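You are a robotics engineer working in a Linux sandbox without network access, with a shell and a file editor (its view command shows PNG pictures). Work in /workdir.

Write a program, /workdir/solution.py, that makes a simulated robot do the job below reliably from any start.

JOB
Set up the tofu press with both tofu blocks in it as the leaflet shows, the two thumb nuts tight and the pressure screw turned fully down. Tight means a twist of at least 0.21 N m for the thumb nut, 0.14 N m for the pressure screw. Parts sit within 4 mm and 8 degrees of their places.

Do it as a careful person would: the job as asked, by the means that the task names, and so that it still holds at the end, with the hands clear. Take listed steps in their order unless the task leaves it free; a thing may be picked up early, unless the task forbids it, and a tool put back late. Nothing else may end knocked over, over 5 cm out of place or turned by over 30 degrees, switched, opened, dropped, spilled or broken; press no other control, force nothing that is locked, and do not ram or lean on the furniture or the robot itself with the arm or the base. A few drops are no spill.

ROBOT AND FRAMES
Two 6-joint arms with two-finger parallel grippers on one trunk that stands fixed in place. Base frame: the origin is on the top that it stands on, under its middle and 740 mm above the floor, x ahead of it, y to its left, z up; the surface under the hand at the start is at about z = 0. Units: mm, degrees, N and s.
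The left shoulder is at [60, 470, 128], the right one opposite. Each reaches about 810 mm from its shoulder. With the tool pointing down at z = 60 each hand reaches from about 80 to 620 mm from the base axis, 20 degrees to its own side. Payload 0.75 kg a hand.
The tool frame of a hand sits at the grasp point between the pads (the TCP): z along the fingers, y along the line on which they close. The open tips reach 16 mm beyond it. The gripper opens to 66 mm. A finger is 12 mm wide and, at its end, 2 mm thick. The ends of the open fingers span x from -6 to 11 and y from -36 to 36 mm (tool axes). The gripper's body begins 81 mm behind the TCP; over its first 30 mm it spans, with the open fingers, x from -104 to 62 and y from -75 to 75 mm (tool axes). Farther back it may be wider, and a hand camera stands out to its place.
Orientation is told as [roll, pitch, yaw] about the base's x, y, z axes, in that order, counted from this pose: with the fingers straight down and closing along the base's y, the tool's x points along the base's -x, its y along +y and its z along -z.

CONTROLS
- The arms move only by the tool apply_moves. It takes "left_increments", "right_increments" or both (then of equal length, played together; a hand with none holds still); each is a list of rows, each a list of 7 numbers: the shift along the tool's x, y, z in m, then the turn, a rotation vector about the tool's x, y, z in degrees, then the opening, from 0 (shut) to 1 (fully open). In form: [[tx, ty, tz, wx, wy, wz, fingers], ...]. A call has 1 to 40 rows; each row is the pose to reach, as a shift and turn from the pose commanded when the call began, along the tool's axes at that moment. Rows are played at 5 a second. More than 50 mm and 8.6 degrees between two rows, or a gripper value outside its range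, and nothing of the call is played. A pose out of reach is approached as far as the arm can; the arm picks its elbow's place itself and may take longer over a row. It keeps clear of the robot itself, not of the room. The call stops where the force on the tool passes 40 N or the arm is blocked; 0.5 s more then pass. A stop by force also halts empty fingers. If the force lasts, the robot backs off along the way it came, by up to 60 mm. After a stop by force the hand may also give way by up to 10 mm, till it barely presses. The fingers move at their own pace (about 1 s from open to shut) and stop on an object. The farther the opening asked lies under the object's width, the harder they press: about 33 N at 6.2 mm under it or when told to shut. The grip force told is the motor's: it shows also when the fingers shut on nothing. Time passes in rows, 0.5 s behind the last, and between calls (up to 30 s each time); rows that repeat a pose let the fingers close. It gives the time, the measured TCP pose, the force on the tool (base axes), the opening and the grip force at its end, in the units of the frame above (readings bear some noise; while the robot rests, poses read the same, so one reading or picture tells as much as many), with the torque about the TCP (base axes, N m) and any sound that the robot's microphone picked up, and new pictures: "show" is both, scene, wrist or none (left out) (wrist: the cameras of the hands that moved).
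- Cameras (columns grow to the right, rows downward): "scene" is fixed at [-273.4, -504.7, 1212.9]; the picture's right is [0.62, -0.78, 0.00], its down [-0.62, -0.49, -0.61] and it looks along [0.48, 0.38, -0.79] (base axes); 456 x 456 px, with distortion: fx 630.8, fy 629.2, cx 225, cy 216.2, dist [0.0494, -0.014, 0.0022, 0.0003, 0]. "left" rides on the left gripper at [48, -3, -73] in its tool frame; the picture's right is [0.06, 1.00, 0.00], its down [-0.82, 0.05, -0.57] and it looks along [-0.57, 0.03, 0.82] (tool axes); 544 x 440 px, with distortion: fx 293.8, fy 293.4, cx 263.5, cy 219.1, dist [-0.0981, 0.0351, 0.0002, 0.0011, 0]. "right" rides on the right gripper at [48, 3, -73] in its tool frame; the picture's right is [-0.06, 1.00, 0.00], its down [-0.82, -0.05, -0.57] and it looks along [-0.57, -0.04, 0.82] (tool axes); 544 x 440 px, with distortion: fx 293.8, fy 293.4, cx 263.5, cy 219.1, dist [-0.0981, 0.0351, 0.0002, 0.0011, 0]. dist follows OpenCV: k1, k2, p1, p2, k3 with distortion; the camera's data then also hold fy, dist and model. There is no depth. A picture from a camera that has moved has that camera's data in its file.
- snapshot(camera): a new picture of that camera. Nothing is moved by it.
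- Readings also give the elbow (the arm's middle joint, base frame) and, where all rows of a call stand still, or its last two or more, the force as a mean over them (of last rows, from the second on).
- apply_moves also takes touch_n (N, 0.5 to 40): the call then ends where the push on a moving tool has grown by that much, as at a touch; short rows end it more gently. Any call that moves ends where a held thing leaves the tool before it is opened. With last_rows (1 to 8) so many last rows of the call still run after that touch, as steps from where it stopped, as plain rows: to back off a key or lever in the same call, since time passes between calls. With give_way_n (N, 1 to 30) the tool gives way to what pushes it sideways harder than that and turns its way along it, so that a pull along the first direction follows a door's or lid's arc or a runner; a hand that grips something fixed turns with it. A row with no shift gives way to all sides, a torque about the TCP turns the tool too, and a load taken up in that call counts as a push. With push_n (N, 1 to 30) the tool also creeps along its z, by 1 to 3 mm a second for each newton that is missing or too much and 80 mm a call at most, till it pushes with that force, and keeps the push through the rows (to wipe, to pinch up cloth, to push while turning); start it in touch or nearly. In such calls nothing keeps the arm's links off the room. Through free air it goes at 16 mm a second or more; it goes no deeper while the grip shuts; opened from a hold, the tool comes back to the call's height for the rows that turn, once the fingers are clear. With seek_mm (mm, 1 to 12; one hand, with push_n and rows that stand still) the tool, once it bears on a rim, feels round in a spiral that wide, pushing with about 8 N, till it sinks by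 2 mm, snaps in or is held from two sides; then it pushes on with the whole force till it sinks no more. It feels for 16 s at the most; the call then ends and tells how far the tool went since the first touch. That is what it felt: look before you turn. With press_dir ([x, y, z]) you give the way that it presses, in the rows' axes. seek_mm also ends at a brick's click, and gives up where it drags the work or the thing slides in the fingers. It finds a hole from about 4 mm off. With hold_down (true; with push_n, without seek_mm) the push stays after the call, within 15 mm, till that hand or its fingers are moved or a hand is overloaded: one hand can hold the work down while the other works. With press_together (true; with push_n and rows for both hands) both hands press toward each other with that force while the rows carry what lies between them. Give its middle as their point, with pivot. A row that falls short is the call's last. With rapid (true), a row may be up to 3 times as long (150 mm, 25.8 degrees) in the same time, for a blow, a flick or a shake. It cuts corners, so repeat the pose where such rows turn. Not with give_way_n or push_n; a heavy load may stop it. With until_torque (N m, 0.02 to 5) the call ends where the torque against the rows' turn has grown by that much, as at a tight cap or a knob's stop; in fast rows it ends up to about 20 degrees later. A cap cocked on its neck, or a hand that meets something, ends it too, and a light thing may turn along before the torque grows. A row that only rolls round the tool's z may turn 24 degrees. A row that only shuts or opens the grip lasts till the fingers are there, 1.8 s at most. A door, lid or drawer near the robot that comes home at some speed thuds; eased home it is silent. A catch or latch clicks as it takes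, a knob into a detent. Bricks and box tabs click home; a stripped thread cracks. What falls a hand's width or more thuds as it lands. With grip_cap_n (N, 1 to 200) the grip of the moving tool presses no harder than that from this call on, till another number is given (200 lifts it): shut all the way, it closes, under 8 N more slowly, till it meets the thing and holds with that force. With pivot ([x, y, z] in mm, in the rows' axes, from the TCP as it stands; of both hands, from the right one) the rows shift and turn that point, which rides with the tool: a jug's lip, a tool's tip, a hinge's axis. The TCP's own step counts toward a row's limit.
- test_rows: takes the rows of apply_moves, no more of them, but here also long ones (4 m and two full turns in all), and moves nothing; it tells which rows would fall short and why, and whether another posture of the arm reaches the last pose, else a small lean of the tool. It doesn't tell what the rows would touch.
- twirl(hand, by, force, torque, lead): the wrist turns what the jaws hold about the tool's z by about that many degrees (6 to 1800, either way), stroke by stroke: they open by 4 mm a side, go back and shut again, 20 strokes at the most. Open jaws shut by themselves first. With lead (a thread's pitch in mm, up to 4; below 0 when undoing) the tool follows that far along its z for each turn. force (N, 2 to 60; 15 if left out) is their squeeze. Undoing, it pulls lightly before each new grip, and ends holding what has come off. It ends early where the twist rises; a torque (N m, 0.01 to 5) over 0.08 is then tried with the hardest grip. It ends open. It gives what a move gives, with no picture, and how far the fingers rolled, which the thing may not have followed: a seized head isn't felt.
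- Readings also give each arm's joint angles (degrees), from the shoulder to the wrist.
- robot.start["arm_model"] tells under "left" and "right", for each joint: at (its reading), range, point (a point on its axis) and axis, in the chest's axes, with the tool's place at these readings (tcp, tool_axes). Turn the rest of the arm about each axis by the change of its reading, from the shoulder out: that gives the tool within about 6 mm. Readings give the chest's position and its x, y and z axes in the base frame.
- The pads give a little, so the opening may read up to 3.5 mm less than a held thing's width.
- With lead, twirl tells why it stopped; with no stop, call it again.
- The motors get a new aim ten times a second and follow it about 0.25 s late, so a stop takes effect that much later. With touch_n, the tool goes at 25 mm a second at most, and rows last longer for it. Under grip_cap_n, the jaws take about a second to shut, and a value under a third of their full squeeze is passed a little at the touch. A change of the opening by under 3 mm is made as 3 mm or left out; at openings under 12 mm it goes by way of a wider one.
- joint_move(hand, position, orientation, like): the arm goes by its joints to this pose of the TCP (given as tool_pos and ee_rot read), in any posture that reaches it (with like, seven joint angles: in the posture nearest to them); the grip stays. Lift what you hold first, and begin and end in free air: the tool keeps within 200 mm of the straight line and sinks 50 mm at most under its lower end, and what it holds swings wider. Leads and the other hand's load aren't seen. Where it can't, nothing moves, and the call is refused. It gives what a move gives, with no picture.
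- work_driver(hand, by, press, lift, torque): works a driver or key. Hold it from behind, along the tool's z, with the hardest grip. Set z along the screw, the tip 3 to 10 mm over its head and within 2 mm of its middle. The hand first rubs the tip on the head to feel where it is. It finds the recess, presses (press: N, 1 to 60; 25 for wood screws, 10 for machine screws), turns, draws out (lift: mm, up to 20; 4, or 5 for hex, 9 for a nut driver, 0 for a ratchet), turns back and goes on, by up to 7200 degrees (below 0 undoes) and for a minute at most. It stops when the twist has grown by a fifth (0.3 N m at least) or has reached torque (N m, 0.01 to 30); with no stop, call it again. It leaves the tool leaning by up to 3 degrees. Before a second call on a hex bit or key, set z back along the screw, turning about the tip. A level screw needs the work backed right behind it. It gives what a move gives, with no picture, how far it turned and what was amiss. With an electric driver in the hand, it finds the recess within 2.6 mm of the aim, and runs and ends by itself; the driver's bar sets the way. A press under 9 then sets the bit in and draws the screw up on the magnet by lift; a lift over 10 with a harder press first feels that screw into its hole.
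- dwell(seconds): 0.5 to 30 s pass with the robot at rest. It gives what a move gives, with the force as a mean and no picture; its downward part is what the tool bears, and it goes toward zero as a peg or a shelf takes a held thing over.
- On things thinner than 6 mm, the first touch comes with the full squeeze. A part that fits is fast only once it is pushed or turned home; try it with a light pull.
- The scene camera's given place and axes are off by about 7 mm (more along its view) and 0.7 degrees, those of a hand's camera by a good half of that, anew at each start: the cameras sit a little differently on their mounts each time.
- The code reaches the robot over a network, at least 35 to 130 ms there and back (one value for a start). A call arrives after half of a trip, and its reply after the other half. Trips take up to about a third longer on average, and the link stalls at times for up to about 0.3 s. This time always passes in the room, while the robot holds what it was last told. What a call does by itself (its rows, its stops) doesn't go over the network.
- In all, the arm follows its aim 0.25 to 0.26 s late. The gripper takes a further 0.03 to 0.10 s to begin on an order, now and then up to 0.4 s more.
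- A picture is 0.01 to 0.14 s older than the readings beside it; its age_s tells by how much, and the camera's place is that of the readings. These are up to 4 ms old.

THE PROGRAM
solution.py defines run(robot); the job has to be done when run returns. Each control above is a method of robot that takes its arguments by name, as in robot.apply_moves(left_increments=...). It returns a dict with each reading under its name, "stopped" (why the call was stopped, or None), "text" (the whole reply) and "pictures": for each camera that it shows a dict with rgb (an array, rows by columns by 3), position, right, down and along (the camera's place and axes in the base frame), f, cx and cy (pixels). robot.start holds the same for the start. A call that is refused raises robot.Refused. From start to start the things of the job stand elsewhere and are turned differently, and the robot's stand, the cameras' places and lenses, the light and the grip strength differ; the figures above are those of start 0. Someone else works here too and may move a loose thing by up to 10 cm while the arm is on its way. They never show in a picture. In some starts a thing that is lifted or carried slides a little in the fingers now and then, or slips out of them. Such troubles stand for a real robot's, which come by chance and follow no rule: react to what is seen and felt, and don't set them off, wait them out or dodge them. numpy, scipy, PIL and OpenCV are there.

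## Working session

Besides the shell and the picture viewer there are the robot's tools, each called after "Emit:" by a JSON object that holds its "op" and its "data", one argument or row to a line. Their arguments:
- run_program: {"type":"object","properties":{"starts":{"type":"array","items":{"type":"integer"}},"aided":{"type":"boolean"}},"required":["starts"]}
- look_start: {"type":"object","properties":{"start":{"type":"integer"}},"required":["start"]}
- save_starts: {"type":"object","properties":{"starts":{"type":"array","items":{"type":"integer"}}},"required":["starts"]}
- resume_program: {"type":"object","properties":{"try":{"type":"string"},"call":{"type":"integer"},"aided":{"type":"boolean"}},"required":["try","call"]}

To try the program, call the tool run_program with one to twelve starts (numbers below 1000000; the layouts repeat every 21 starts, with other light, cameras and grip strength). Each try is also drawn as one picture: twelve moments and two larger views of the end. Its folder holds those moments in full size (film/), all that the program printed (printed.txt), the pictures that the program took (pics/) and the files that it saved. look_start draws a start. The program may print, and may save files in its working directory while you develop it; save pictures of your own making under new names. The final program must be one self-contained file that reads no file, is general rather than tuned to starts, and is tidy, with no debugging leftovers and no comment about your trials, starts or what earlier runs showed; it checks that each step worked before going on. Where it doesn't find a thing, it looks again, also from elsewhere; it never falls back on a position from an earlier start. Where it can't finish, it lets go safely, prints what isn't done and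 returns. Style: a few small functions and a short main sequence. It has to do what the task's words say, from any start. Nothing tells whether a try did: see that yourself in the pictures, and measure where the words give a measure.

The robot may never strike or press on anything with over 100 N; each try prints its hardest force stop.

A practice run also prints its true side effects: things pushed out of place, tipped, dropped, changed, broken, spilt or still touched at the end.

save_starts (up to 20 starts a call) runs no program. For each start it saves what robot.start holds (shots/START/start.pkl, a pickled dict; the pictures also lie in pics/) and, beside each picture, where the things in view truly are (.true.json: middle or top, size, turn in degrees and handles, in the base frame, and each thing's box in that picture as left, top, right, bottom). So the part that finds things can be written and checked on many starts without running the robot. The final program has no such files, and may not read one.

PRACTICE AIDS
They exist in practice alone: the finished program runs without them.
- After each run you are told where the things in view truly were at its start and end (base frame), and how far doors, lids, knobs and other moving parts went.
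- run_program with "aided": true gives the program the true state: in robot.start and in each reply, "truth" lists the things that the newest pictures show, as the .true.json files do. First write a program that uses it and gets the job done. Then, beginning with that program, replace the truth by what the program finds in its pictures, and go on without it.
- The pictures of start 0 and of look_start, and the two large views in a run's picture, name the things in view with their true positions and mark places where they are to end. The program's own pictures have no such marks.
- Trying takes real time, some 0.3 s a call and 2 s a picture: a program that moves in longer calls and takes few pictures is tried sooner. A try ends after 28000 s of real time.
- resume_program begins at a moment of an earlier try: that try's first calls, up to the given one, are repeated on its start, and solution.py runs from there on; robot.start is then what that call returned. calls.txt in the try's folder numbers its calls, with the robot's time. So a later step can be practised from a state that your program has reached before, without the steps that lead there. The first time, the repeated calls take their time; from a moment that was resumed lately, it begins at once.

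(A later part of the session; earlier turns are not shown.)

View /workdir/dev/m1.png

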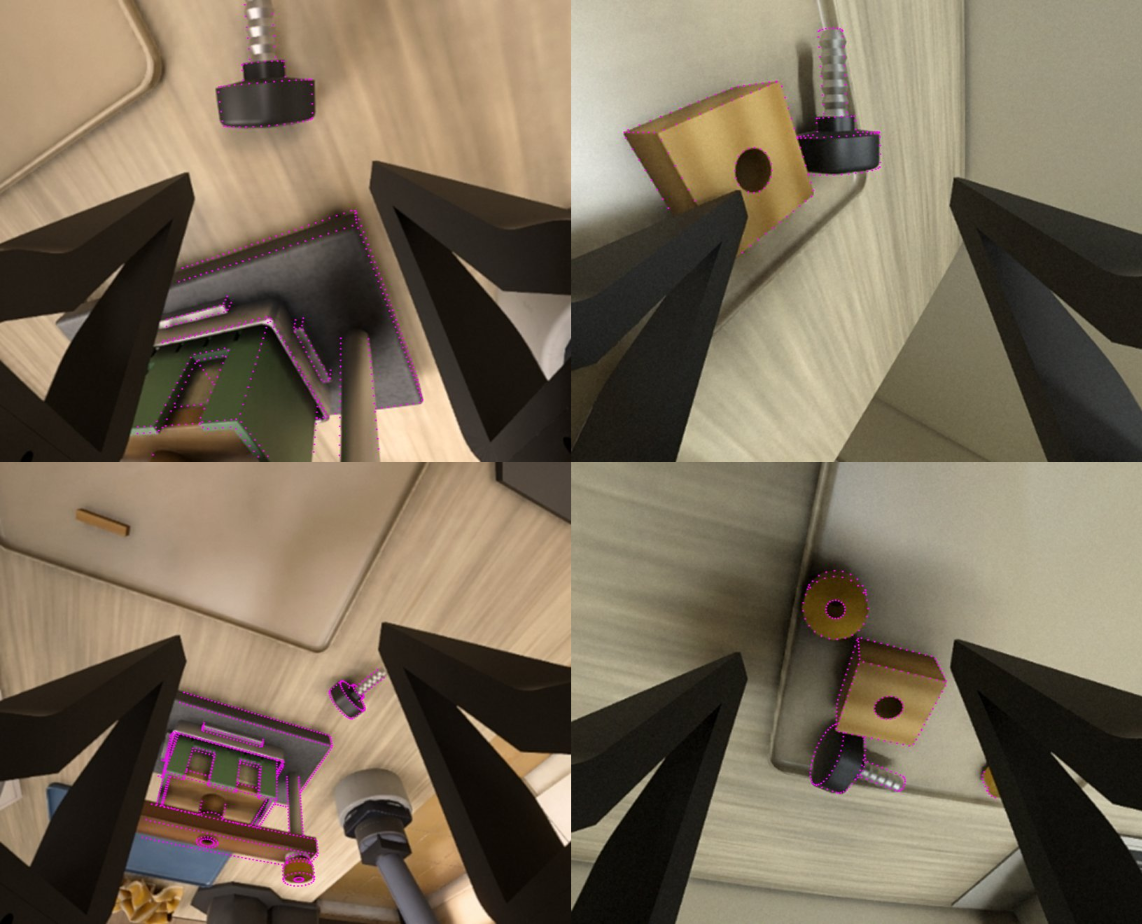

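```bash
cd /workdir && wc src/*.py && cat src/c_arm.py
```

```text
  215  1298 10028 src/a_geometry.py
  289  1952 15761 src/b_vision.py
  208  1231 10344 src/c_arm.py
  336  1839 14844 src/d_skills.py
  203   845  7521 src/e_job.py
 1251  7165 58498 total

# ---------------------------------------------------------------- the arms

DOWN = twist(ry=180)
LINKS = np.array([[0, 0, 0], [0, 0, 0], [59.55, 0, 300], [0, 0, 200], [0, 0, 100], [0, 0, 104.7]])
AXES = np.eye(3)[[2, 1, 1, 2, 1, 2]]
WRIST, FULL = 199.75, 66.
MASSES = ((1, [10, 0, 200], .8), (2, [0, 0, 130], .32), (3, [0, 0, 60], .41),
          (4, [0, 0, 40], .12), (5, [-22, 0, 10], .65))
LIMITS = np.array([[-170, -100, 8, -165, 12, -168], [170, 66, 172, 165, 122, 168]])
GIVE = np.array([.49, .16, .25, .5, .3, 1.])
FRICTION = np.array([.22, .58, .34, .06, .06, .27])
STILL = np.array([.015, .02, .025, .05, .04, .08])
STRAY = np.array([.8, .8, 1., .15, .15, .15])


class Failed(Exception):
    """A step didn't work out."""


def pose_of(position, axes):
    pose = np.eye(4)
    pose[:3, :3], pose[:3, 3] = Rotation.from_matrix(axes).as_matrix(), position
    return pose


class Arm:
    """One arm: its kinematics with the errors learnt so far, its motion and its camera."""

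    def __init__(self, robot, side, belief):
        self.robot, self.side, self.belief = robot, side, belief
        self.shoulder = np.array([60., 470. if side == 'left' else -470., 128.])
        self.bias = belief.add([.5, .6, .7, 1.5, 1.5, 3, 1, 1, 2])
        self.stray = belief.add(STRAY)
        self.seat = belief.add([.3, .15, .3, .25, .25, .25])
        self.sag = belief.add([.01, .01, .01, 1., 1., .01])
        self.index = np.r_[self.bias, self.stray, self.seat, self.sag]
        self.read(robot.start)
        picture = robot.start['pictures'][side]
        self.given = inv(self.chain(self.joints)[-1]) @ self.place_of(picture)
        self.mount = View(picture).find_mount(self.given, self.opening)
        self.looked, self.ways, self.held, self.took_at = self.pose(), np.zeros(6), None, None
        self.command, self.grip = self.lead(self.joints), FULL

    @staticmethod
    def place_of(picture):
        return pose_of(picture['position'], np.c_[picture['right'], picture['down'], picture['along']])

    def chain(self, joints):
        frames = [twist(*self.shoulder)]
        for link, axis, angle in zip(LINKS, AXES, joints):
            frames.append(frames[-1] @ twist(*link, *axis * angle))
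        return frames[1:] + [frames[-1] @ twist(z=WRIST - LINKS[5, 2])]

    def solve(self, pose):
        """Joint angles of a pose of the tool."""
        wrist = pose[:3, 3] - WRIST * pose[:3, 2] - self.shoulder
        span, upper, lower = norm(wrist), norm(LINKS[2]), 300.
        slope = np.arccos(wrist[2] / span)
        lift, drop = (np.arccos(np.clip((a * a + span * span - b * b) / (2 * a * span), -1, 1))
                      for a, b in ((upper, lower), (lower, upper)))
        waist, shoulder = np.arctan2(wrist[1], wrist[0]), slope - lift - np.arcsin(LINKS[2, 0] / upper)
        forearm = Rotation.from_euler('ZY', [waist, slope + drop])
        rolls = (forearm.inv() * Rotation.from_matrix(pose[:3, :3])).as_euler('ZYZ')
        return np.degrees([waist, shoulder, slope + drop - shoulder, *rolls])

    def pose(self, mean=None):
        """Where the tool truly is."""
        mean = self.belief.mean if mean is None else mean
        pose = self.chain(self.joints + mean[self.bias[:6]] + mean[self.sag] * self.load)[-1]
        pose[:3, :3] = twist(*mean[self.stray])[:3, :3] @ pose[:3, :3]
        pose[:3, 3] += mean[self.bias[6:]] + mean[self.stray[:3]]
        return pose

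    def camera(self, mean=None):
        mean = self.belief.mean if mean is None else mean
        return self.pose(mean) @ twist(z=TIP) @ twist(*mean[self.seat]) @ twist(z=-TIP) @ self.mount

    def read(self, reply):
        axes = Rotation.from_euler('xyz', reply[self.side + '_ee_rot'], degrees=True).as_matrix()
        self.joints = self.solve(pose_of(reply[self.side + '_tool_pos'], axes @ DOWN[:3, :3]))
        self.opening, self.load = reply[self.side + '_opening'], self.torques(self.joints)

    def look(self):
        picture = self.robot.snapshot(camera=self.side)['pictures'][self.side]
        self.joints = self.solve(self.place_of(picture) @ inv(self.given))
        way = norm(between(self.looked, self.pose()))
        self.belief.forget(self.stray, STRAY, .98 * np.exp(-way / 500))
        self.looked = self.pose()
        view = View(picture)
        view.mask_fingers(self.mount, self.opening)
        return view

    def aim(self, goal):
        """The joint readings at which the tool is truly at goal."""
        mean, goal = self.belief.mean, goal.copy()
        goal[:3, 3] -= mean[self.bias[6:]] + mean[self.stray[:3]]
        goal[:3, :3] = twist(*mean[self.stray])[:3, :3].T @ goal[:3, :3]
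        joints = self.solve(goal) - mean[self.bias[:6]]
        return joints - mean[self.sag] * self.torques(joints)

    def reaches(self, goal, span=592):
        joints = self.aim(goal)
        return (norm(goal[:3, 3] - WRIST * goal[:3, 2] - self.shoulder) < span
                and (LIMITS[0] < joints).all() and (joints < LIMITS[1]).all())

    def torques(self, joints):
        """What the joints bear of the arm's own weight, in N m."""
        frames, torque = np.array(self.chain(joints)), np.zeros(6)
        axes = np.einsum('kij,kj->ki', frames[:6, :3, :3], AXES)
        for last, at, mass in MASSES:
            levers = apply(frames[last], np.array(at, float)) - frames[:6, :3, 3]
            torque += (levers[:, 1] * axes[:, 0] - levers[:, 0] * axes[:, 1]) * mass * .00981 * (np.arange(6) <= last)
        return torque

    def lead(self, joints):
        """The command that holds these joint angles against weight and friction."""
        return joints + GIVE * self.torques(joints) + FRICTION * self.ways

    def line(self, start, end, step):
        """Joint angles along a straight line of the tool that starts and ends gently."""
        a, b = self.chain(start)[-1], self.chain(end)[-1]
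        turns = [self.chain(start + (end - start) * s)[-1] for s in np.linspace(0, 1, 7)]
        turn = max(norm(between(one, two)[3:]) for one, two in zip(turns, turns[1:])) * 6
        rows = int(1 + 1.5 * max(norm(between(a, b)[:3]) / step, turn / 7))
        path = []
        for s in np.linspace(0, 1, rows + 1)[1:]:
            s = s * s * (3 - 2 * s)
            pose = self.chain(start + (end - start) * s)[-1]
            pose[:3, 3] = a[:3, 3] + (b - a)[:3, 3] * s
            path.append(self.solve(pose))
        return path

    def rows(self, commands):
        origin = self.chain(self.command)[-1]
        return [between(origin, self.chain(row)[-1]) for row in commands]

    def ask(self, control, rows, **options):
        rows = [[*map(float, row / np.repeat([1000, 1], 3)), min(self.grip / FULL, 1)] for row in rows]
        try:
            return control(**{self.side + '_increments': rows}, **options)
        except self.robot.Refused as why:
            raise Failed(f'the {self.side} arm refused to move: {why}')

    def allows(self, goal):
        """Asks the robot whether the arm comes down to goal without meeting its own body."""
        path = [*np.linspace(self.joints, self.aim(twist(z=120) @ goal), 5)[2:], self.aim(goal)]
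        return 'fall short' not in self.ask(self.robot.test_rows, self.rows(map(self.lead, path)))['text']

    def play(self, rows, command, harmless='torque', **options):
        reply = self.ask(self.robot.apply_moves, rows, **options)
        self.read(reply)
        self.command = self.joints.copy() if reply['stopped'] else command
        if reply['stopped'] and harmless not in reply['stopped']:
            raise Failed(f'the {self.side} arm was stopped: {reply["stopped"]}')
        return reply

    def move(self, *goals, step=40., free=True, extra=0.):
        """Moves through the goals; free says that the tool touches nothing as it starts."""
        if free:
            self.command, self.ways = self.lead(self.joints), np.zeros(6)
        path, commands = [self.joints], []
        for goal in goals:
            path += self.line(path[-1], self.aim(goal), step)
        last = self.joints
        for joints in path[1:] + path[-1:]:
            moves = abs(joints - last) > STILL
            self.ways, last = np.where(moves, np.sign(joints - last), self.ways), np.where(moves, joints, last)
            commands.append(self.lead(last) + extra)
        commands[:0] = np.linspace(self.command, commands[0], 2 + int(abs(commands[0] - self.command).max() / 4))[1:-1]
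        for first in range(0, len(commands), 40):
            batch = commands[first:first + 40]
            self.play(self.rows(batch), batch[-1])

    def miss(self, goal, point):
        return apply(goal, point) - apply(self.pose(), point)

    def steer(self, goal, point, way, step):
        """Takes a step along way while the wrist, whose joints stick least, keeps the point on course."""
        tool, miss = self.pose(), self.miss(goal, point)
        wrist = apply(tool, -WRIST * UP)
        lever = apply(tool, point) - wrist
        aside = miss - way * (miss @ lever) / (way @ lever)
        turn = np.degrees(np.cross(lever, aside)) / (lever @ lever) + tool[:3, 2] * between(tool, goal)[5]
        swung = twist(*wrist, *turn) @ twist(*-wrist) @ tool
        if norm(between(swung, goal)[3:5]) > 1.2 and miss @ way > 12:
            swung, aside = twist(*-way * (miss @ way)) @ goal, 0 * aside
        self.move(twist(*way * (step - aside @ way)) @ swung if step else swung)

    def glide(self, goal, point=ORIGIN, way=-UP):
        """Brings a point of the tool along way to its goal in short steps; false if it is held up."""
        lag = 0.
        while (left := self.miss(goal, point) @ way) > 1.2 and lag < 4.5:
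            step = max(left / np.ceil(left / 5), 2.2)
            self.steer(goal, point, way, step)
            lag = max(lag + step - left + self.miss(goal, point) @ way - .5, 0)
        return left < 2

    def roll(self, angle, step=24., **options):
        """Turns the last joint to this reading."""
        by = angle - self.command[5]
        rows = np.linspace(0, by, int(abs(by) / step) + 2)[1:, None] * np.eye(6)[5]
        self.ways[5] = np.sign(by)
        return self.play(rows, self.command + rows[-1], **options)

    def fingers(self, opening, **options):
        self.grip = float(np.clip(opening, 0, FULL))
        self.play(np.zeros((2, 6)), self.command, 'left the tool', **options)
```

```bash
cd /workdir && cat src/d_skills.py
```

```text
# ---------------------------------------------------------------- getting about and looking

def hand_points(opening):
    """Points on the fingers and on the hand's body, in the tool frame."""
    sections = np.array([[-2.4, 7.4, 2.5, TIP], [-14, 14, 16, -15], [-22, 18, 28, -50]])
    cuts = np.concatenate([np.linspace(a, b, 6) for a, b in zip(sections, sections[1:])])
    fingers = [[x, side * (opening / 2 + y), z] for *xs, thick, z in cuts
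               for x in (*xs, np.mean(xs)) for y in (0, thick) for side in (1, -1)]
    body = [*product(np.linspace(-104, 62, 12), (-22, 0, 22), (-81, -115)),
            *product((-30, 0, 30), np.linspace(-75, 75, 11), (-81, -115)),
            *product((-40, 40), (-40, 40), (-150, -200, -250))]
    return np.array(fingers + body)


def clearance(arm, tool, opening, skip=()):
    """Room between the hand at this pose, with what it holds, and all that is known."""
    points = apply(tool, hand_points(opening))
    room = [np.hypot(points[:, 0], points[:, 1]).min() - 20, points[-150:, 2].min() - 15, points[:, 2].min() - 8]
    if arm.held:
        points = np.r_[points, apply(tool @ arm.held.local(), arm.held.shape.points)]
    for part in arm.belief.parts:
        if part.known and part is not arm.held and part not in skip:
            room.append(part.shape.distance(apply(inv(part.pose()), points)))
    return min(room)


def raised(pose, height):
    return twist(z=max(height - pose[2, 3], 0)) @ pose


def travel(arm, goal, lowest=110.):
    """Goes to goal, passing over whatever stands in between."""
    start, step = arm.pose(), 25. if arm.held else 45.
    if norm((goal - start)[:2, 3]) < 30 and norm(between(start, goal)[3:]) < 20:
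        return arm.move(goal, step=step)
    for height in np.arange(lowest, 280, 20):
        up, over = raised(start, height), raised(goal, height)
        path = arm.line(arm.aim(up), arm.aim(over), 45)
        if all(clearance(arm, arm.chain(joints)[-1], arm.opening) > 16 for joints in path[1:-1]):
            break
    arm.move(up, over, goal, step=step)


def viewpoint(arm, spot, height, roll=0.):
    """A pose from which the camera sees the spot, leaning no more than the reach demands."""
    way = heading(np.subtract(spot, arm.shoulder[:2]))
    for lean in range(0, 61, 6):
        pose = (twist(*spot, rz=way) @ twist(ry=-lean) @ twist(z=height, rz=roll)
                @ DOWN @ twist(x=.17 * height))
        if arm.reaches(pose, 560):
            break
    return pose


def see(arm, *parts):
    """Takes a picture; tells for each part if it is about where it was thought to be."""
    view = arm.look()
    return [part.known and observe(arm, view, part) for part in parts]


def spot(arm, view, part, middle, least):
    """Searches a picture for a part whose place isn't known."""
    def allowed(grid):
        free = norm(grid, axis=1) > 70
        for other in arm.belief.parts:
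            if other.known and other is not arm.held and {part.shape, other.shape} != {SCREW, HOLDER}:
                free &= (norm(grid - other.pose()[:2, 3], axis=1) > 20) | (part.shape is BASE)
        return free

    rating, pose, slack = max((search(arm, view, part.shape, rest, middle, allowed)
                               for rest in RESTS.get(part.shape, [Rest(twist(z=4))])), key=lambda found: found[0])
    if part.shape is BASE and part.lost_at is not None and (inv(part.lost_at) @ pose)[0, 0] < 0:
        pose = pose @ twist(rz=180)
    if rating > least:
        part.put(pose, slack=slack)
        if not observe(arm, view, part):
            part.anchor = None


def locate(arm, wanted, places, others=()):
    """Looks from one place after another until the wanted part is found, noting others on the way."""
    places = places if wanted.lost_at is None else [wanted.lost_at[:2, 3], *places]
    for least, roll, height in ((.72, 0, 260), (.68, 60, 200), (.62, -60, 230)):
        for middle in places:
            travel(arm, viewpoint(arm, middle, height, roll), 200)
            view = arm.look()
            for part in sorted(dict.fromkeys([wanted, *others]), key=lambda part: not part.known):
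                if part.anchor is None:
                    spot(arm, view, part, middle, least if part is wanted else .72)
                elif not part.carrier:
                    observe(arm, view, part)
            if wanted.known:
                return
    raise Failed(f'the {wanted.name} is nowhere to be seen')


def park(arm):
    travel(arm, twist(260, .9 * arm.shoulder[1], 260) @ DOWN, 200)


# ---------------------------------------------------------------- taking and placing

def from_above(depth, x=0., sides=(0,), turns=(0, 180)):
    """Grasps with the fingertips at this height of the part."""
    return [twist(rz=turn) @ twist(x, side, depth + TIP) @ DOWN for turn in turns for side in sides]


ROUND = range(0, 360, 15)
Grip = namedtuple('Grip', 'grasps width opening')
GRIPS = {
    PAN: Grip(from_above(10.5, -25, (40.5, -40.5)), 2, 18),
    MOLD: Grip(from_above(48, 0, (32.75, -32.75)), 4.5, 20),
    TOFU: Grip(from_above(29, 1), 49, 66),
    PLATE: Grip(from_above(16, 2, turns=(90, 270)), 25.5, 40),
    BAR: Grip(from_above(7), 32, 45),
    WASHER: Grip(from_above(-1.5, 2, turns=(-12, 0, 12, 168, 180, 192)), 24, 36),
    NUT: Grip(from_above(5, 2, turns=range(15, 360, 30)), 28, 44),
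    SCREW: Grip(from_above(-6, 2, turns=ROUND), 38, 54)}
ASLANT = [twist(rz=turn) @ twist(ry=-slant) @ DOWN @ twist(-2, 0, 7.5 - TIP)
          for slant in (35, 55, 65, 75) for turn in range(0, 360, 9)]


def best_of(arm, options, tool_of, opening, skip, penalty):
    """The option whose tool pose has room around it and needs little rolling of the wrist."""
    def merit(option):
        tool = tool_of(option)
        joints, outreach = arm.aim(tool), apply(tool, hand_points(opening))[:, 0].max()
        return (min(clearance(arm, tool, opening, skip), 8) - abs(joints[5]) / 90 - abs(joints[3]) / 90
                - max(35 - joints[4], 0) / 8 - max(outreach - 520, 0) / 30 - penalty(tool))

    options = [option for option in options if arm.reaches(tool_of(option), 600)]
    for option in sorted(options, key=merit, reverse=True):
        if arm.allows(tool_of(option) @ twist(z=4)):
            return option
    raise Failed(f'the {arm.side} arm has no way to reach there')


def grips(arm, part):
    return abs(arm.opening - GRIPS[part.shape].width + .5) < {TOFU: 5, PAN: 1.2}.get(part.shape, 3)


def pinch(arm, part, force=200):
    """Shuts the fingers on the part; tofu is only just held."""
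    arm.fingers(0, grip_cap_n=3.3 if part.shape is TOFU else force)
    arm.fingers(0)
    if not grips(arm, part):
        raise Failed(f'the fingers shut to {arm.opening:.0f} mm on the {part.name}')


def take(arm, part, grasps=None, penalty=lambda tool: 0):
    usual, _, opening = GRIPS[part.shape]
    grasp = best_of(arm, grasps or usual, lambda grasp: part.pose() @ grasp, opening, [part], penalty)
    others = [other for other in arm.belief.parts if other is not part and other.known
              and norm((other.pose() - part.pose())[:2, 3]) < 110]
    for back, arm.grip in ((62, FULL), (26, opening + 6)):
        travel(arm, part.pose() @ grasp @ twist(z=-back))
        if not see(arm, part, *others)[0]:
            part.lose()
            raise Failed(f'the {part.name} is no longer there')
    goal, arm.grip = part.pose() @ grasp, opening
    if not arm.glide(goal, way=goal[:3, 2]) and norm(between(arm.pose(), goal)[:3]) > 5:
        raise Failed(f'the fingers could not get round the {part.name}')
    pinch(arm, part)
    x, _, z, _, pitch, _ = between(arm.pose(), goal)
    part.put(twist(x, 0, z, ry=pitch) @ inv(grasp), (.4, .2, .3, *[1.8 if part.shape in (PAN, MOLD, TOFU) else .6] * 3), arm)
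    arm.held, arm.took_at = part, arm.pose()
    arm.move(twist(z=40) @ arm.pose(), step=15)
    check_held(arm)


def check_held(arm, *marks):
    """Looks at the held part; tells if any of these other parts is seen too."""
    *shown, held = see(arm, *marks, arm.held)
    if not (held and grips(arm, arm.held)):
        raise Failed(f'the {arm.held.name} is not seen in the fingers')
    return any(shown)


def release(arm):
    part, arm.held = arm.held, None
    part.put(part.pose())
    arm.fingers(max(GRIPS[part.shape].width + 10, 16))
    arm.fingers(arm.grip)


# The seat is a pose on the last of the marks; entry is the height over it at which the rim is met.
Place = namedtuple('Place', 'marks seat entry')


def seated(place):
    return place.marks[-1].pose() @ place.seat


def over(arm, place, height):
    """The tool pose that holds the part at this height over its seat."""
    return twist(z=height) @ seated(place) @ inv(arm.held.local())


def best_way_round(arm, place):
    """Turns the seat so that the hand has room and its camera faces the marks."""
    def penalty(tool):
        blind = max(apply(inv(tool), place.marks[0].pose()[:3, 3])[0], 0) / 15
        wound = max(arm.aim(tool)[5] + 20, 0) / 10 * (arm.held.shape in (NUT, SCREW))
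        return blind + wound if tool[2, 2] < -.9 else 0

    turns = ROUND if arm.held.shape in (WASHER, NUT, SCREW) else (0, 180)
    places = [place._replace(seat=place.seat @ twist(rz=turn)) for turn in turns]
    return best_of(arm, places, lambda one: over(arm, one, one.entry + 10), arm.opening, [], penalty)


def lower(arm, place, height, trims=0):
    """Lowers the held part toward this height over its seat and tells how high it then is."""
    goal, foot = over(arm, place, height), apply(arm.held.local(), UP * arm.held.shape.points[:, 2].min())
    arm.glide(goal, foot)
    for _ in range(trims):
        if norm(arm.miss(goal, foot)[:2]) > .8:
            arm.steer(goal, foot, -UP, 0)
    return (arm.held.pose() - seated(place))[2, 3]


def line_up(arm, place):
    """Brings the held part just over the rim, looking twice on the way."""
    place.marks[0].loosen(.2)
    aslant = over(arm, place, 0)[2, 2] > -.9
    travel(arm, over(arm, place, place.entry + 38) @ twist(z=-15 * aslant, ry=28 * aslant))
    if not check_held(arm, *place.marks):
        arm.move(twist(z=70) @ arm.pose())
        arm.move(arm.pose() @ twist(y=np.copysign(60, arm.held.local()[1, 3])))
        if not check_held(arm, *place.marks):
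            place.marks[0].lose()
            raise Failed(f'the {place.marks[-1].name} is not where it was')
        travel(arm, over(arm, place, place.entry + 38))
    arm.move(over(arm, place, place.entry + 22))
    lower(arm, place, place.entry + 6)
    check_held(arm, *place.marks)


def attempts(arm, place):
    """Lines the held part up again and again, feeling around its place after the first tries."""
    place = best_way_round(arm, place)
    for aside in ((0, 0), (0, 0), (1.5, 0), (-1.5, 0), (0, 1.5), (0, -1.5)):
        aimed = place._replace(seat=place.seat @ twist(*aside))
        line_up(arm, aimed)
        yield place, aimed
        arm.move(twist(z=20) @ arm.pose(), free=False)
    raise Failed(f'the {arm.held.name} does not go in')


def insert(arm, place, drop=0.):
    """Lowers the held part past the rim and lets it go at this height over its seat."""
    for place, aimed in attempts(arm, place):
        if lower(arm, aimed, place.entry - 6) < place.entry - 2.5:
            lower(arm, place, drop, 2)
            release(arm)
            arm.move(arm.pose() @ twist(z=-45), step=20, free=False)
            return place


def offset(arm, part, place):
    """Looks how far the part is off its seat."""
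    place.marks[0].loosen(.2)
    part.put(place.seat, (1.5, 1.5, .7, .3, .3, 1.5), place.marks[-1], (3, 3, 3, 3, 3, 3))
    arm.fingers(FULL)
    for back in (0, 50):
        if back:
            arm.move(arm.pose() @ twist(z=-back))
        if see(arm, *place.marks, part)[-1]:
            return between(seated(place), part.pose())
    part.lose()
    raise Failed(f'the {part.name} is not in its place')


def confirm(arm, part, place, height=3.5):
    off, within = offset(arm, part, place), {TOFU: 6, MOLD: 2.2}.get(part.shape, 3)
    if norm(off[:2]) > within or abs(off[2]) > height or norm(off[3:5]) > 3:
        raise Failed(f'the {part.name} does not sit right')
    part.slack = np.array([1, 1, .1, .1, .1, 1]) * (1.5 if part.shape in (MOLD, TOFU, PLATE) else .3)


# ---------------------------------------------------------------- threads

STROKE = 160


def start_nut(arm, place):
    """Sets the held nut on its stud, turns it, and lets go once it withstands a light pull."""
    for place, aimed in attempts(arm, place):
        lower(arm, aimed, place.entry - 7)
        arm.roll(STROKE, until_torque=.15)
        before = arm.pose()
        arm.move(twist(z=7) @ before, free=False)
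        if (arm.pose() - before)[2, 3] < 3:
            arm.move(before, free=False)
            release(arm)
            arm.move(twist(z=25) @ arm.pose(), free=False)
            return


def regrip(arm, part, place, force):
    """Takes the nut or screw anew with the wrist wound back."""
    grasp, height = GRIPS[part.shape].grasps[0], (part.pose() - seated(place))[2, 3]
    arm.grip = GRIPS[part.shape].opening + 4
    upright = seated(place) @ twist(z=height + 18) @ grasp
    arm.move(upright @ twist(rz=heading((inv(upright) @ arm.pose())[:, 0])), free=False)
    arm.roll(-STROKE)
    place.marks[0].loosen(.3)
    part.put(twist(z=height) @ place.seat, (.4, .4, 2, .3, .3, 15), place.marks[-1], (1, 1, 4, 1, 1, 1))
    if not see(arm, *place.marks, part)[-1]:
        raise Failed(f'the {part.name} is not seen on its thread')
    axis = twist(*part.pose()[:3, 3] + UP * grasp[2, 3]) @ DOWN
    goal = axis @ twist(rz=heading((inv(axis) @ arm.pose())[:, 0]))
    arm.glide(goal)
    pinch(arm, part, force)


def bears(arm, torque):
    """Turns on in small steps with the hardest grip; true once the twist is safely over torque."""
    arm.fingers(0, grip_cap_n=200)
    return any(arm.roll(arm.command[5] + 1.5)[arm.side + '_moment'][2] > torque + .25
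               for _ in range(int(min(STROKE + 6 - arm.command[5], 45) / 1.5)))


def tighten(arm, part, place, torque):
    """Turns a nut or screw down, stroke by stroke, until it is on its seat and bears this torque."""
    grasps, _, opening = GRIPS[part.shape]
    above = seated(place) @ twist(z=(part.pose() - seated(place))[2, 3] + 30)
    travel(arm, above @ best_of(arm, grasps, lambda grasp: above @ grasp, opening, [part], lambda tool: 0))
    for _ in range(16):
        regrip(arm, part, place, 16)
        tight = arm.roll(STROKE - 10, until_torque=.12)['stopped'] and bears(arm, torque)
        arm.fingers(GRIPS[part.shape].opening + 4)
        if tight:
            arm.move(twist(z=40) @ arm.pose(), step=20, free=False)
            return confirm(arm, part, place, height=1.5)
    raise Failed(f'the {part.name} does not get tight')
```

```bash
cd /workdir && cat src/e_job.py
```

```text
# ---------------------------------------------------------------- the job

MIDDLE = ((300, 30), (230, -20), (380, 60))
TRAYS = {'left': ((350, 320), (430, 300), (260, 320), (350, 200), (350, 430)),
         'right': ((350, -270), (450, -250), (230, -230), (400, -370), (420, -140), (150, -200))}
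POST_GOALS = np.array([[148., -10], [332., -12]])


class Bench:
    def __init__(self, robot):
        belief = Belief()
        self.left, self.right = Arm(robot, 'left', belief), Arm(robot, 'right', belief)
        self.base, self.pan, self.mold, self.plate, self.bar, self.screw, self.holder = (
            Part(belief, *kind) for kind in (
                ('base', BASE), ('drip pan', PAN), ('mold', MOLD), ('pressing plate', PLATE),
                ('cross bar', BAR), ('pressure screw', SCREW), ('screw holder', HOLDER)))
        self.tofus, self.washers, self.nuts = (
            [Part(belief, *kind), Part(belief, *kind)] for kind in (
                ('tofu block', TOFU), ('washer', WASHER), ('thumb nut', NUT)))
        self.working = None
        self.stock = {self.left: [self.pan, self.mold, *self.tofus],
                      self.right: [self.plate, self.bar, *self.washers, *self.nuts, self.screw, self.holder]}


def study_base(arm, base, rolls):
    """Looks at the base from several sides, which also teaches the arm's errors."""
    arm.grip = FULL
    locate(arm, base, MIDDLE)
    for roll in rolls:
        travel(arm, viewpoint(arm, base.pose()[:2, 3], 215, roll), 200)
        check_base(arm, base)


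def check_base(arm, base):
    if not see(arm, base)[0]:
        base.lose()
        raise Failed('the base is not where it was')


def posts_of(base):
    posts = apply(base.pose(), np.array([[-POST, 0, 0], [POST, 0, 0]]))[:, :2]
    return min(posts, posts[::-1], key=lambda pair: norm(pair - POST_GOALS, axis=1).sum())


def drag_post(arm, base, which):
    post = posts_of(base)[which]
    way = heading((post + POST_GOALS[which]) / 2 - arm.shoulder[:2])
    lean = twist(z=84, rz=way) @ twist(ry=-22) @ DOWN @ twist(-2, 0, -8)
    travel(arm, twist(*post, 95) @ lean, 200)
    check_base(arm, base)
    post = posts_of(base)[which]
    arm.grip = 40
    arm.move(twist(*post, 75) @ lean)
    arm.move(twist(*post, 14) @ lean, step=20)
    arm.glide(twist(*post) @ lean)
    arm.fingers(0, grip_cap_n=200)
    arm.fingers(0)
    if arm.opening > 9:
        goal, extra = twist(*POST_GOALS[which]) @ lean, np.zeros(6)
        for _ in range(6):
            arm.move(goal, step=12, free=False, extra=extra)
            if norm((arm.pose() - goal)[:2, 3]) < 3:
                break
            extra += .75 * (arm.aim(goal) - arm.joints)
        arm.move(arm.pose(), free=False)
    arm.fingers(40)
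    arm.fingers(FULL)
    base.put(twist(*((arm.pose() @ inv(lean))[:2, 3] - post) / 2) @ base.pose())
    base.lose()
    arm.move(twist(z=100) @ arm.pose())
    locate(arm, base, MIDDLE)


def draw_base_near(arm, base):
    """Drags the base by its posts to where both arms reach it from above."""
    study_base(arm, base, (70, -50))
    which = 0
    for _ in range(10):
        misses = norm(posts_of(base) - POST_GOALS, axis=1)
        if misses.max() < 9:
            return
        which = which if misses[which] > 6 else 1 - which
        drag_post(arm, base, which)
        which = 1 - which
    raise Failed('the base could not be drawn within reach')


def turn_to(bench, arm):
    """Makes this arm the one that works at the base, with the other one out of its way."""
    if not (bench.base.known and bench.working):
        bench.working = None
        for one in (bench.right, bench.left):
            put_back(one)
        park(bench.right)
        draw_base_near(bench.left, bench.base)
        bench.working = bench.left
    if bench.working is not arm:
        park(bench.working)
        study_base(arm, bench.base, (0, 80, -60))
        bench.working = arm


def fetch(bench, arm, part, *how):
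    if arm.held is part:
        return
    if not part.known:
        locate(arm, part, TRAYS[arm.side] + MIDDLE, bench.stock[arm])
    take(arm, part, *how)


def stack(bench, arm, part, place, drop=0.):
    turn_to(bench, arm)
    fetch(bench, arm, part)
    confirm(arm, part, insert(arm, place, drop))


def fasten(bench, part, place, torque):
    arm = bench.right
    turn_to(bench, arm)
    if not part.known or part is arm.held or norm((part.pose() - seated(place))[:2, 3]) > 5:
        if part.shape is NUT:
            fetch(bench, arm, part)
            start_nut(arm, place)
        else:
            fetch(bench, arm, part, ASLANT, lambda tool: 8 * abs(tool[2, 1]) - 8 * tool[2, 2])
            insert(arm, place, 8)
    tighten(arm, part, place, torque)


def steps(b):
    left, right, on_base, in_mold, on_bar = b.left, b.right, [b.base], [b.base, b.mold], [b.base, b.bar]
    return [
        ('base', lambda: turn_to(b, left)),
        ('drip pan', lambda: stack(b, left, b.pan, Place(on_base, twist(z=BED), 9))),
        ('mold', lambda: stack(b, left, b.mold, Place(on_base, twist(z=BED + PAN_FLOOR), 15))),
        ('first tofu block', lambda: stack(b, left, b.tofus[0], Place(in_mold, twist(26, 0, MOLD_FLOOR), 54), 8)),
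        ('second tofu block', lambda: stack(b, left, b.tofus[1], Place(in_mold, twist(-26, 0, MOLD_FLOOR), 54), 8)),
        ('pressing plate', lambda: stack(b, right, b.plate, Place(in_mold, twist(z=MOLD_FLOOR + 40), 14))),
        ('cross bar', lambda: stack(b, right, b.bar, Place(on_base, twist(z=SHOULDER), 28.5))),
        ('first washer', lambda: stack(b, right, b.washers[0], Place(on_bar, twist(POST, 0, 16), 12.5), 4)),
        ('second washer', lambda: stack(b, right, b.washers[1], Place(on_bar, twist(-POST, 0, 16), 12.5), 4)),
        ('first nut', lambda: fasten(b, b.nuts[0], Place(on_bar, twist(POST, 0, 20), 8.5), .21)),
        ('second nut', lambda: fasten(b, b.nuts[1], Place(on_bar, twist(-POST, 0, 20), 8.5), .21)),
        ('pressure screw', lambda: fasten(b, b.screw, Place(on_bar, twist(z=41.5), 24), .14)),
    ]


def put_back(arm):
    """Sets a held part down where it was taken, to be looked for anew."""
    part = arm.held
    if part is None:
        return
    if grips(arm, part):
        travel(arm, twist(z=30) @ arm.took_at)
        arm.glide(arm.took_at)
    release(arm)
    part.lose()
    arm.move(twist(z=50) @ arm.pose(), step=15, free=False)


def recover(arm):
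    """Gets the hand clear, keeping a part only if it is still seen in the fingers."""
    if arm.held is None:
        arm.fingers(arm.opening + 12)
    if arm.pose()[2, 3] < 220:
        arm.move(twist(z=50) @ arm.pose(), step=15)
    if arm.held and not (grips(arm, arm.held) and see(arm, arm.held)[0]):
        put_back(arm)


def succeeds(name, action, *arguments):
    try:
        action(*arguments)
    except Failed as why:
        print(f'{name}: {why}')
        return False
    return True


def manage(bench, name, step):
    for _ in range(5):
        if succeeds(name, step):
            return True
        for arm in (bench.left, bench.right):
            succeeds(name, recover, arm)
    return False


def withdraw(arm):
    put_back(arm)
    arm.fingers(FULL)
    park(arm)


def run(robot):
    bench = Bench(robot)
    to_do = steps(bench)
    while to_do and manage(bench, *to_do[0]):
        del to_do[0]
    for arm in (bench.left, bench.right):
        succeeds('withdrawing', withdraw, arm)
    print('Not done: ' + ', '.join(name for name, _ in to_do) if to_do else 'The tofu press is set up.')
```

```bash
cd /workdir && cat src/a_geometry.py
```

```text
"""Sets up the tofu press: pan, mold, tofu, plate, bar, washers, nuts, screw.

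The wrist cameras match the edges of known shapes; one Kalman filter holds the
poses of the parts together with the errors of the arms. Units: mm, degrees, N.
"""
from collections import namedtuple
from copy import copy
from functools import lru_cache
from itertools import product

import cv2
import numpy as np
from numpy.linalg import inv, norm
from scipy.spatial.transform import Rotation

RANDOM = np.random.default_rng(1)
ORIGIN, UP = np.zeros(3), np.array([0, 0, 1.])


# ---------------------------------------------------------------- geometry

def twist(x=0., y=0., z=0., rx=0., ry=0., rz=0.):
    """The pose with this shift and this rotation vector."""
    pose = np.eye(4)
    pose[:3, :3] = cv2.Rodrigues(np.radians([rx, ry, rz], dtype=float))[0]
    pose[:3, 3] = x, y, z
    return pose


def twists(vectors):
    poses = np.tile(np.eye(4), (len(vectors), 1, 1))
    poses[:, :3, :3] = Rotation.from_rotvec(vectors[:, 3:], degrees=True).as_matrix()
    poses[:, :3, 3] = vectors[:, :3]
    return poses


def between(a, b):
    """Shift and rotation vector that lead from pose a to pose b, in a's axes."""
    step = inv(a) @ b
    return np.r_[step[:3, 3], Rotation.from_matrix(step[:3, :3]).as_rotvec(degrees=True)]


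def apply(pose, points):
    return points @ pose[..., :3, :3].swapaxes(-1, -2) + (
        pose[:3, 3] if pose.ndim == 2 else pose[:, None, :3, 3])


def unit(vectors):
    return vectors / np.maximum(norm(vectors, axis=-1, keepdims=True), 1e-9)


def heading(vector):
    return np.degrees(np.arctan2(vector[1], vector[0]))


def tilt(pose):
    return np.degrees(np.arccos(min(pose[2, 2], 1.)))


def rect(length, width, x=0., y=0.):
    return np.array([[-1, -1], [1, -1], [1, 1], [-1, 1]]) * [length / 2, width / 2] + [x, y]


def ring(diameter, x=0., corners=20):
    angles = np.arange(corners) * 2 * np.pi / corners
    return np.c_[np.cos(angles), np.sin(angles)] * diameter / 2 + [x, 0]


Prism = namedtuple('Prism', 'outline low high shine', defaults=[0])
Rim = namedtuple('Rim', 'outline height shine', defaults=[0])
Sight = namedtuple('Sight', 'points tangents doubts spots colour')


def walls(length, width, thick, low, high):
    ends = [rect(thick, width, x=s * (length - thick) / 2) for s in (1, -1)]
    sides = [rect(length - 2 * thick, thick, y=s * (width - thick) / 2) for s in (1, -1)]
    return [Prism(outline, low, high) for outline in ends + sides]


def sides_of(outline):
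    """Start, end and outward normal of each side of an outline."""
    ahead = np.roll(outline, -1, 0)
    return outline, ahead, unit(np.cross(np.c_[ahead - outline, np.zeros(len(outline))], UP))


class Shape:
    """A body of upright prisms with rims drawn on it.

    Shine is 1 for what looks brighter than its surroundings and -1 for what looks darker.
    Rounding grows the prisms by that radius; blur is how far the seen edges stray.
    """

    def __init__(self, prisms, rims=(), colour=None, rounding=0., blur=.12, outlined=True):
        edges, self.solids = [], []
        for outline, low, high, shine in prisms:
            _, ahead, sides = sides_of(outline)
            self.solids.append(np.r_[np.c_[sides, (sides[:, :2] * outline).sum(1)],
                                     [[0, 0, 1, high], [0, 0, -1, -low]]])
            for a, b, side, last in zip(outline, ahead, sides, np.roll(sides, 1, 0)):
                edges += [([*a, high], [*b, high], side, UP, side, shine),
                          ([*a, low], [*b, low], side, -UP, -UP, min(shine, 0)),
                          ([*a, low], [*a, high], side, last, 0 * UP, min(shine, 0))]
        plain = len(edges)
        edges += [([*a, height], [*b, height], UP, UP, shine * side, 0)
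                  for outline, height, shine in rims for a, b, side in zip(*sides_of(outline))]
        starts, ends, first, second, shades, shines = map(np.array, zip(*edges))
        counts = np.ceil(norm(ends - starts, axis=1) / 4).astype(int)
        edge = np.repeat(np.arange(len(edges)), counts)
        along = np.concatenate([(np.arange(n) + .5) / n for n in counts])
        points = starts[edge] + (ends - starts)[edge] * along[:, None]
        touched = sum((points @ s[:, :3].T - s[:, 3]).max(1) < .05 for s in self.solids)
        keep = (touched < 2) & outlined | (edge >= plain)
        self.points, edge = points[keep], edge[keep]
        self.tangents, self.faces = unit(ends - starts)[edge], (first[edge], second[edge])
        self.shades, self.shines = shades[edge], shines[edge]
        self.creased = ((first * second).sum(1)[edge] < .6) & (not rounding) | (edge >= plain)
        self.radius = norm(self.points[:, :2], axis=1).max()
        outline, _, high, _ = prisms[0]
        spots = np.r_[outline, (outline + np.roll(outline, 1, 0)) / 2][::len(outline) // 4]
        self.spots = np.c_[np.r_[.55 * spots, .8 * spots], np.full(2 * len(spots), high)]
        self.colour, self.rounding, self.blur = colour, rounding, blur

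    def in_shade(self):
        """The same body with nothing assumed about its colour and brightness."""
        twin = copy(self)
        twin.shades, twin.shines, twin.spots = 0 * self.shades, 0 * self.shines, self.spots[:0]
        return twin

    def hides(self, eye, points):
        hidden = np.zeros(len(points), bool)
        for solid in self.solids:
            slope = (points - eye) @ solid[:, :3].T
            cut = solid[:, 3] + .7 * self.rounding - .15 - solid[:, :3] @ eye
            cut = cut / np.where(slope == 0, 1e-9, slope)
            hidden |= (np.where(slope < 0, cut, 0).max(1, initial=0)
                       < np.where(slope >= 0, cut, 1).min(1, initial=1))
        return hidden

    def distance(self, points):
        return min((points @ s[:, :3].T - s[:, 3]).max(1).min() for s in self.solids) - self.rounding

    def seen_from(self, pose, covers=()):
        """What a camera sees of the body at this pose in it, among other (shape, pose) pairs.

        The tangents run so that the brighter side is the same for all; doubt 1 means either side.
        """
        eye, spots = inv(pose)[:3, 3], self.spots
        a, b = (((eye - self.points) * face).sum(1) > 0 for face in self.faces)
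        across = unit(np.cross(self.points - eye, self.tangents))
        outward = np.sign((across * sum(self.faces)).sum(1))
        darker = np.where(a == b, (across * self.shades).sum(1), outward * self.shines)
        points = self.points + self.rounding * outward[:, None] * across
        index = np.flatnonzero((a != b) | (a & b & self.creased))
        index = index[~self.hides(eye, points[index])]
        for shape, where in covers:
            eye, into = inv(where)[:3, 3], inv(where) @ pose
            index = index[~shape.hides(eye, apply(into, points[index]))]
            spots = spots[~shape.hides(eye, apply(into, spots))]
        tangents = self.tangents * np.where(darker < 0, -1, 1)[:, None]
        return Sight(points[index], tangents[index], np.where(darker, .15, 1)[index], spots, self.colour)


# ---------------------------------------------------------------- the parts

POST, SHOULDER, STUD_TOP, BED = 92., 112.5, 141., 21.6
PAN_FLOOR, MOLD_FLOOR = 4.4, 8.

# A colour is the mean and the spread of log green, log red/green and log blue/green.
BASE = Shape(
    [Prism(rect(230, 130), 3, BED, -1)]
    + [prism for s in (1, -1) for prism in (
        Prism(ring(15, s * POST), BED, SHOULDER), Prism(ring(8, s * POST, 14), SHOULDER, STUD_TOP - 1.3),
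        Prism(rect(69, 4.7, y=s * 45.6), BED, BED + 9, 1),
        Prism(rect(4.7, 43, x=s * 67.6), BED, BED + 9, 1))],
    colour=[[4.84, .01, -.03], [.2, .05, .06]])
PAN = Shape([Prism(rect(123, 79), 0, 2)] + walls(127.5, 83.5, 2, 0, 19.3),
            [Rim(rect(125.7, 81.7), 19.6, 1), Rim(rect(123.2, 79.2), 19.6, -1), Rim(rect(120.5, 76), 3.6, 1)],
            colour=[[5.44, .02, -.04], [.25, .04, .05]], blur=.3, outlined=False)
MOLD = Shape(
    [Prism(rect(105, 61), 0, MOLD_FLOOR)] + walls(114, 70, 4.5, 0, 22) + walls(114, 70, 4.5, 22, 62)[:2]
    + [Prism(rect(length, 4.5, x, s * 32.75), 22, 62)
       for s in (1, -1) for x, length in ((0, 28), (45.25, 14.5), (-45.25, 14.5))],
    [Rim(rect(104.8, 60.8), MOLD_FLOOR, 1)], colour=[[4.94, -.2, -.23], [.3, .07, .1]])
PLATE = Shape([Prism(rect(101, 57.5), .3, 9.6), Prism(ring(25.1), 9.6, 29.6)],
              colour=[[5.22, .17, -.31], [.25, .04, .07]], blur=.25)
BAR = Shape([Prism(rect(216.2, 32), 0, 16.2)],
            [Rim(ring(9.6, POST), 16.2, -1), Rim(ring(9.6, -POST), 16.2, -1), Rim(ring(20.2), 16.4),
             Rim(ring(13.2), 16.4, -1)], colour=[[4.76, .23, -.28], [.25, .08, .13]])
WASHER = Shape([Prism(ring(24), 0, 4, 1)], [Rim(ring(8.8), 4, -1)],
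               colour=[[5.4, .03, -.07], [.25, .04, .06]])
NUT = Shape([Prism(ring(30.3, corners=12), 5, 16), Prism(ring(15), 0, 5)], [Rim(ring(8.8), 16)],
            colour=[[5., .21, -.9], [.35, .11, .35]])
SCREW = Shape([Prism(ring(38.4), -7.5, 7.5, -1), Prism(ring(17.3), -15, -7.5, -1), Prism(ring(10.3), -49.5, -15)],
              colour=[[4.03, .09, -.16], [.35, .09, .11]], blur=.7)
HOLDER = Shape([Prism(rect(44.4, 44.4), 0, 26)], [Rim(ring(14.9), 26, -1)],
               colour=[[4.9, .26, -.58], [.3, .07, .13]], blur=.25)


@lru_cache(None)
def tofu_shape(width):
    return Shape([Prism(rect(43.7, width - 5.3), 2.5, 37.7, 1)],
                 colour=[[5.5, .03, -.1], [.2, .04, .06]], rounding=2.5, blur=.3)


TOFU = tofu_shape(55)

# A way to lie on the bench: the pose, its turns about the vertical, and how uncertain it is.
Rest = namedtuple('Rest', 'pose turns slack', defaults=[range(0, 180, 6), (4, 4, 1.5, .3, .3, 5)])
RESTS = {
    BASE: [Rest(twist(), slack=(4, 4, .2, .1, .1, 4))],
    WASHER: [Rest(twist(z=13), [0]), Rest(twist(z=3), [0])],
    NUT: [Rest(twist(z=4), range(0, 30, 8))],
    SCREW: [Rest(twist(z=23, ry=82), range(0, 360, 12), (3, 3, 2.5, 7, 7, 7)),
            Rest(twist(z=54), [0], (4, 4, 2.5, 1, 1, 1))]}
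```

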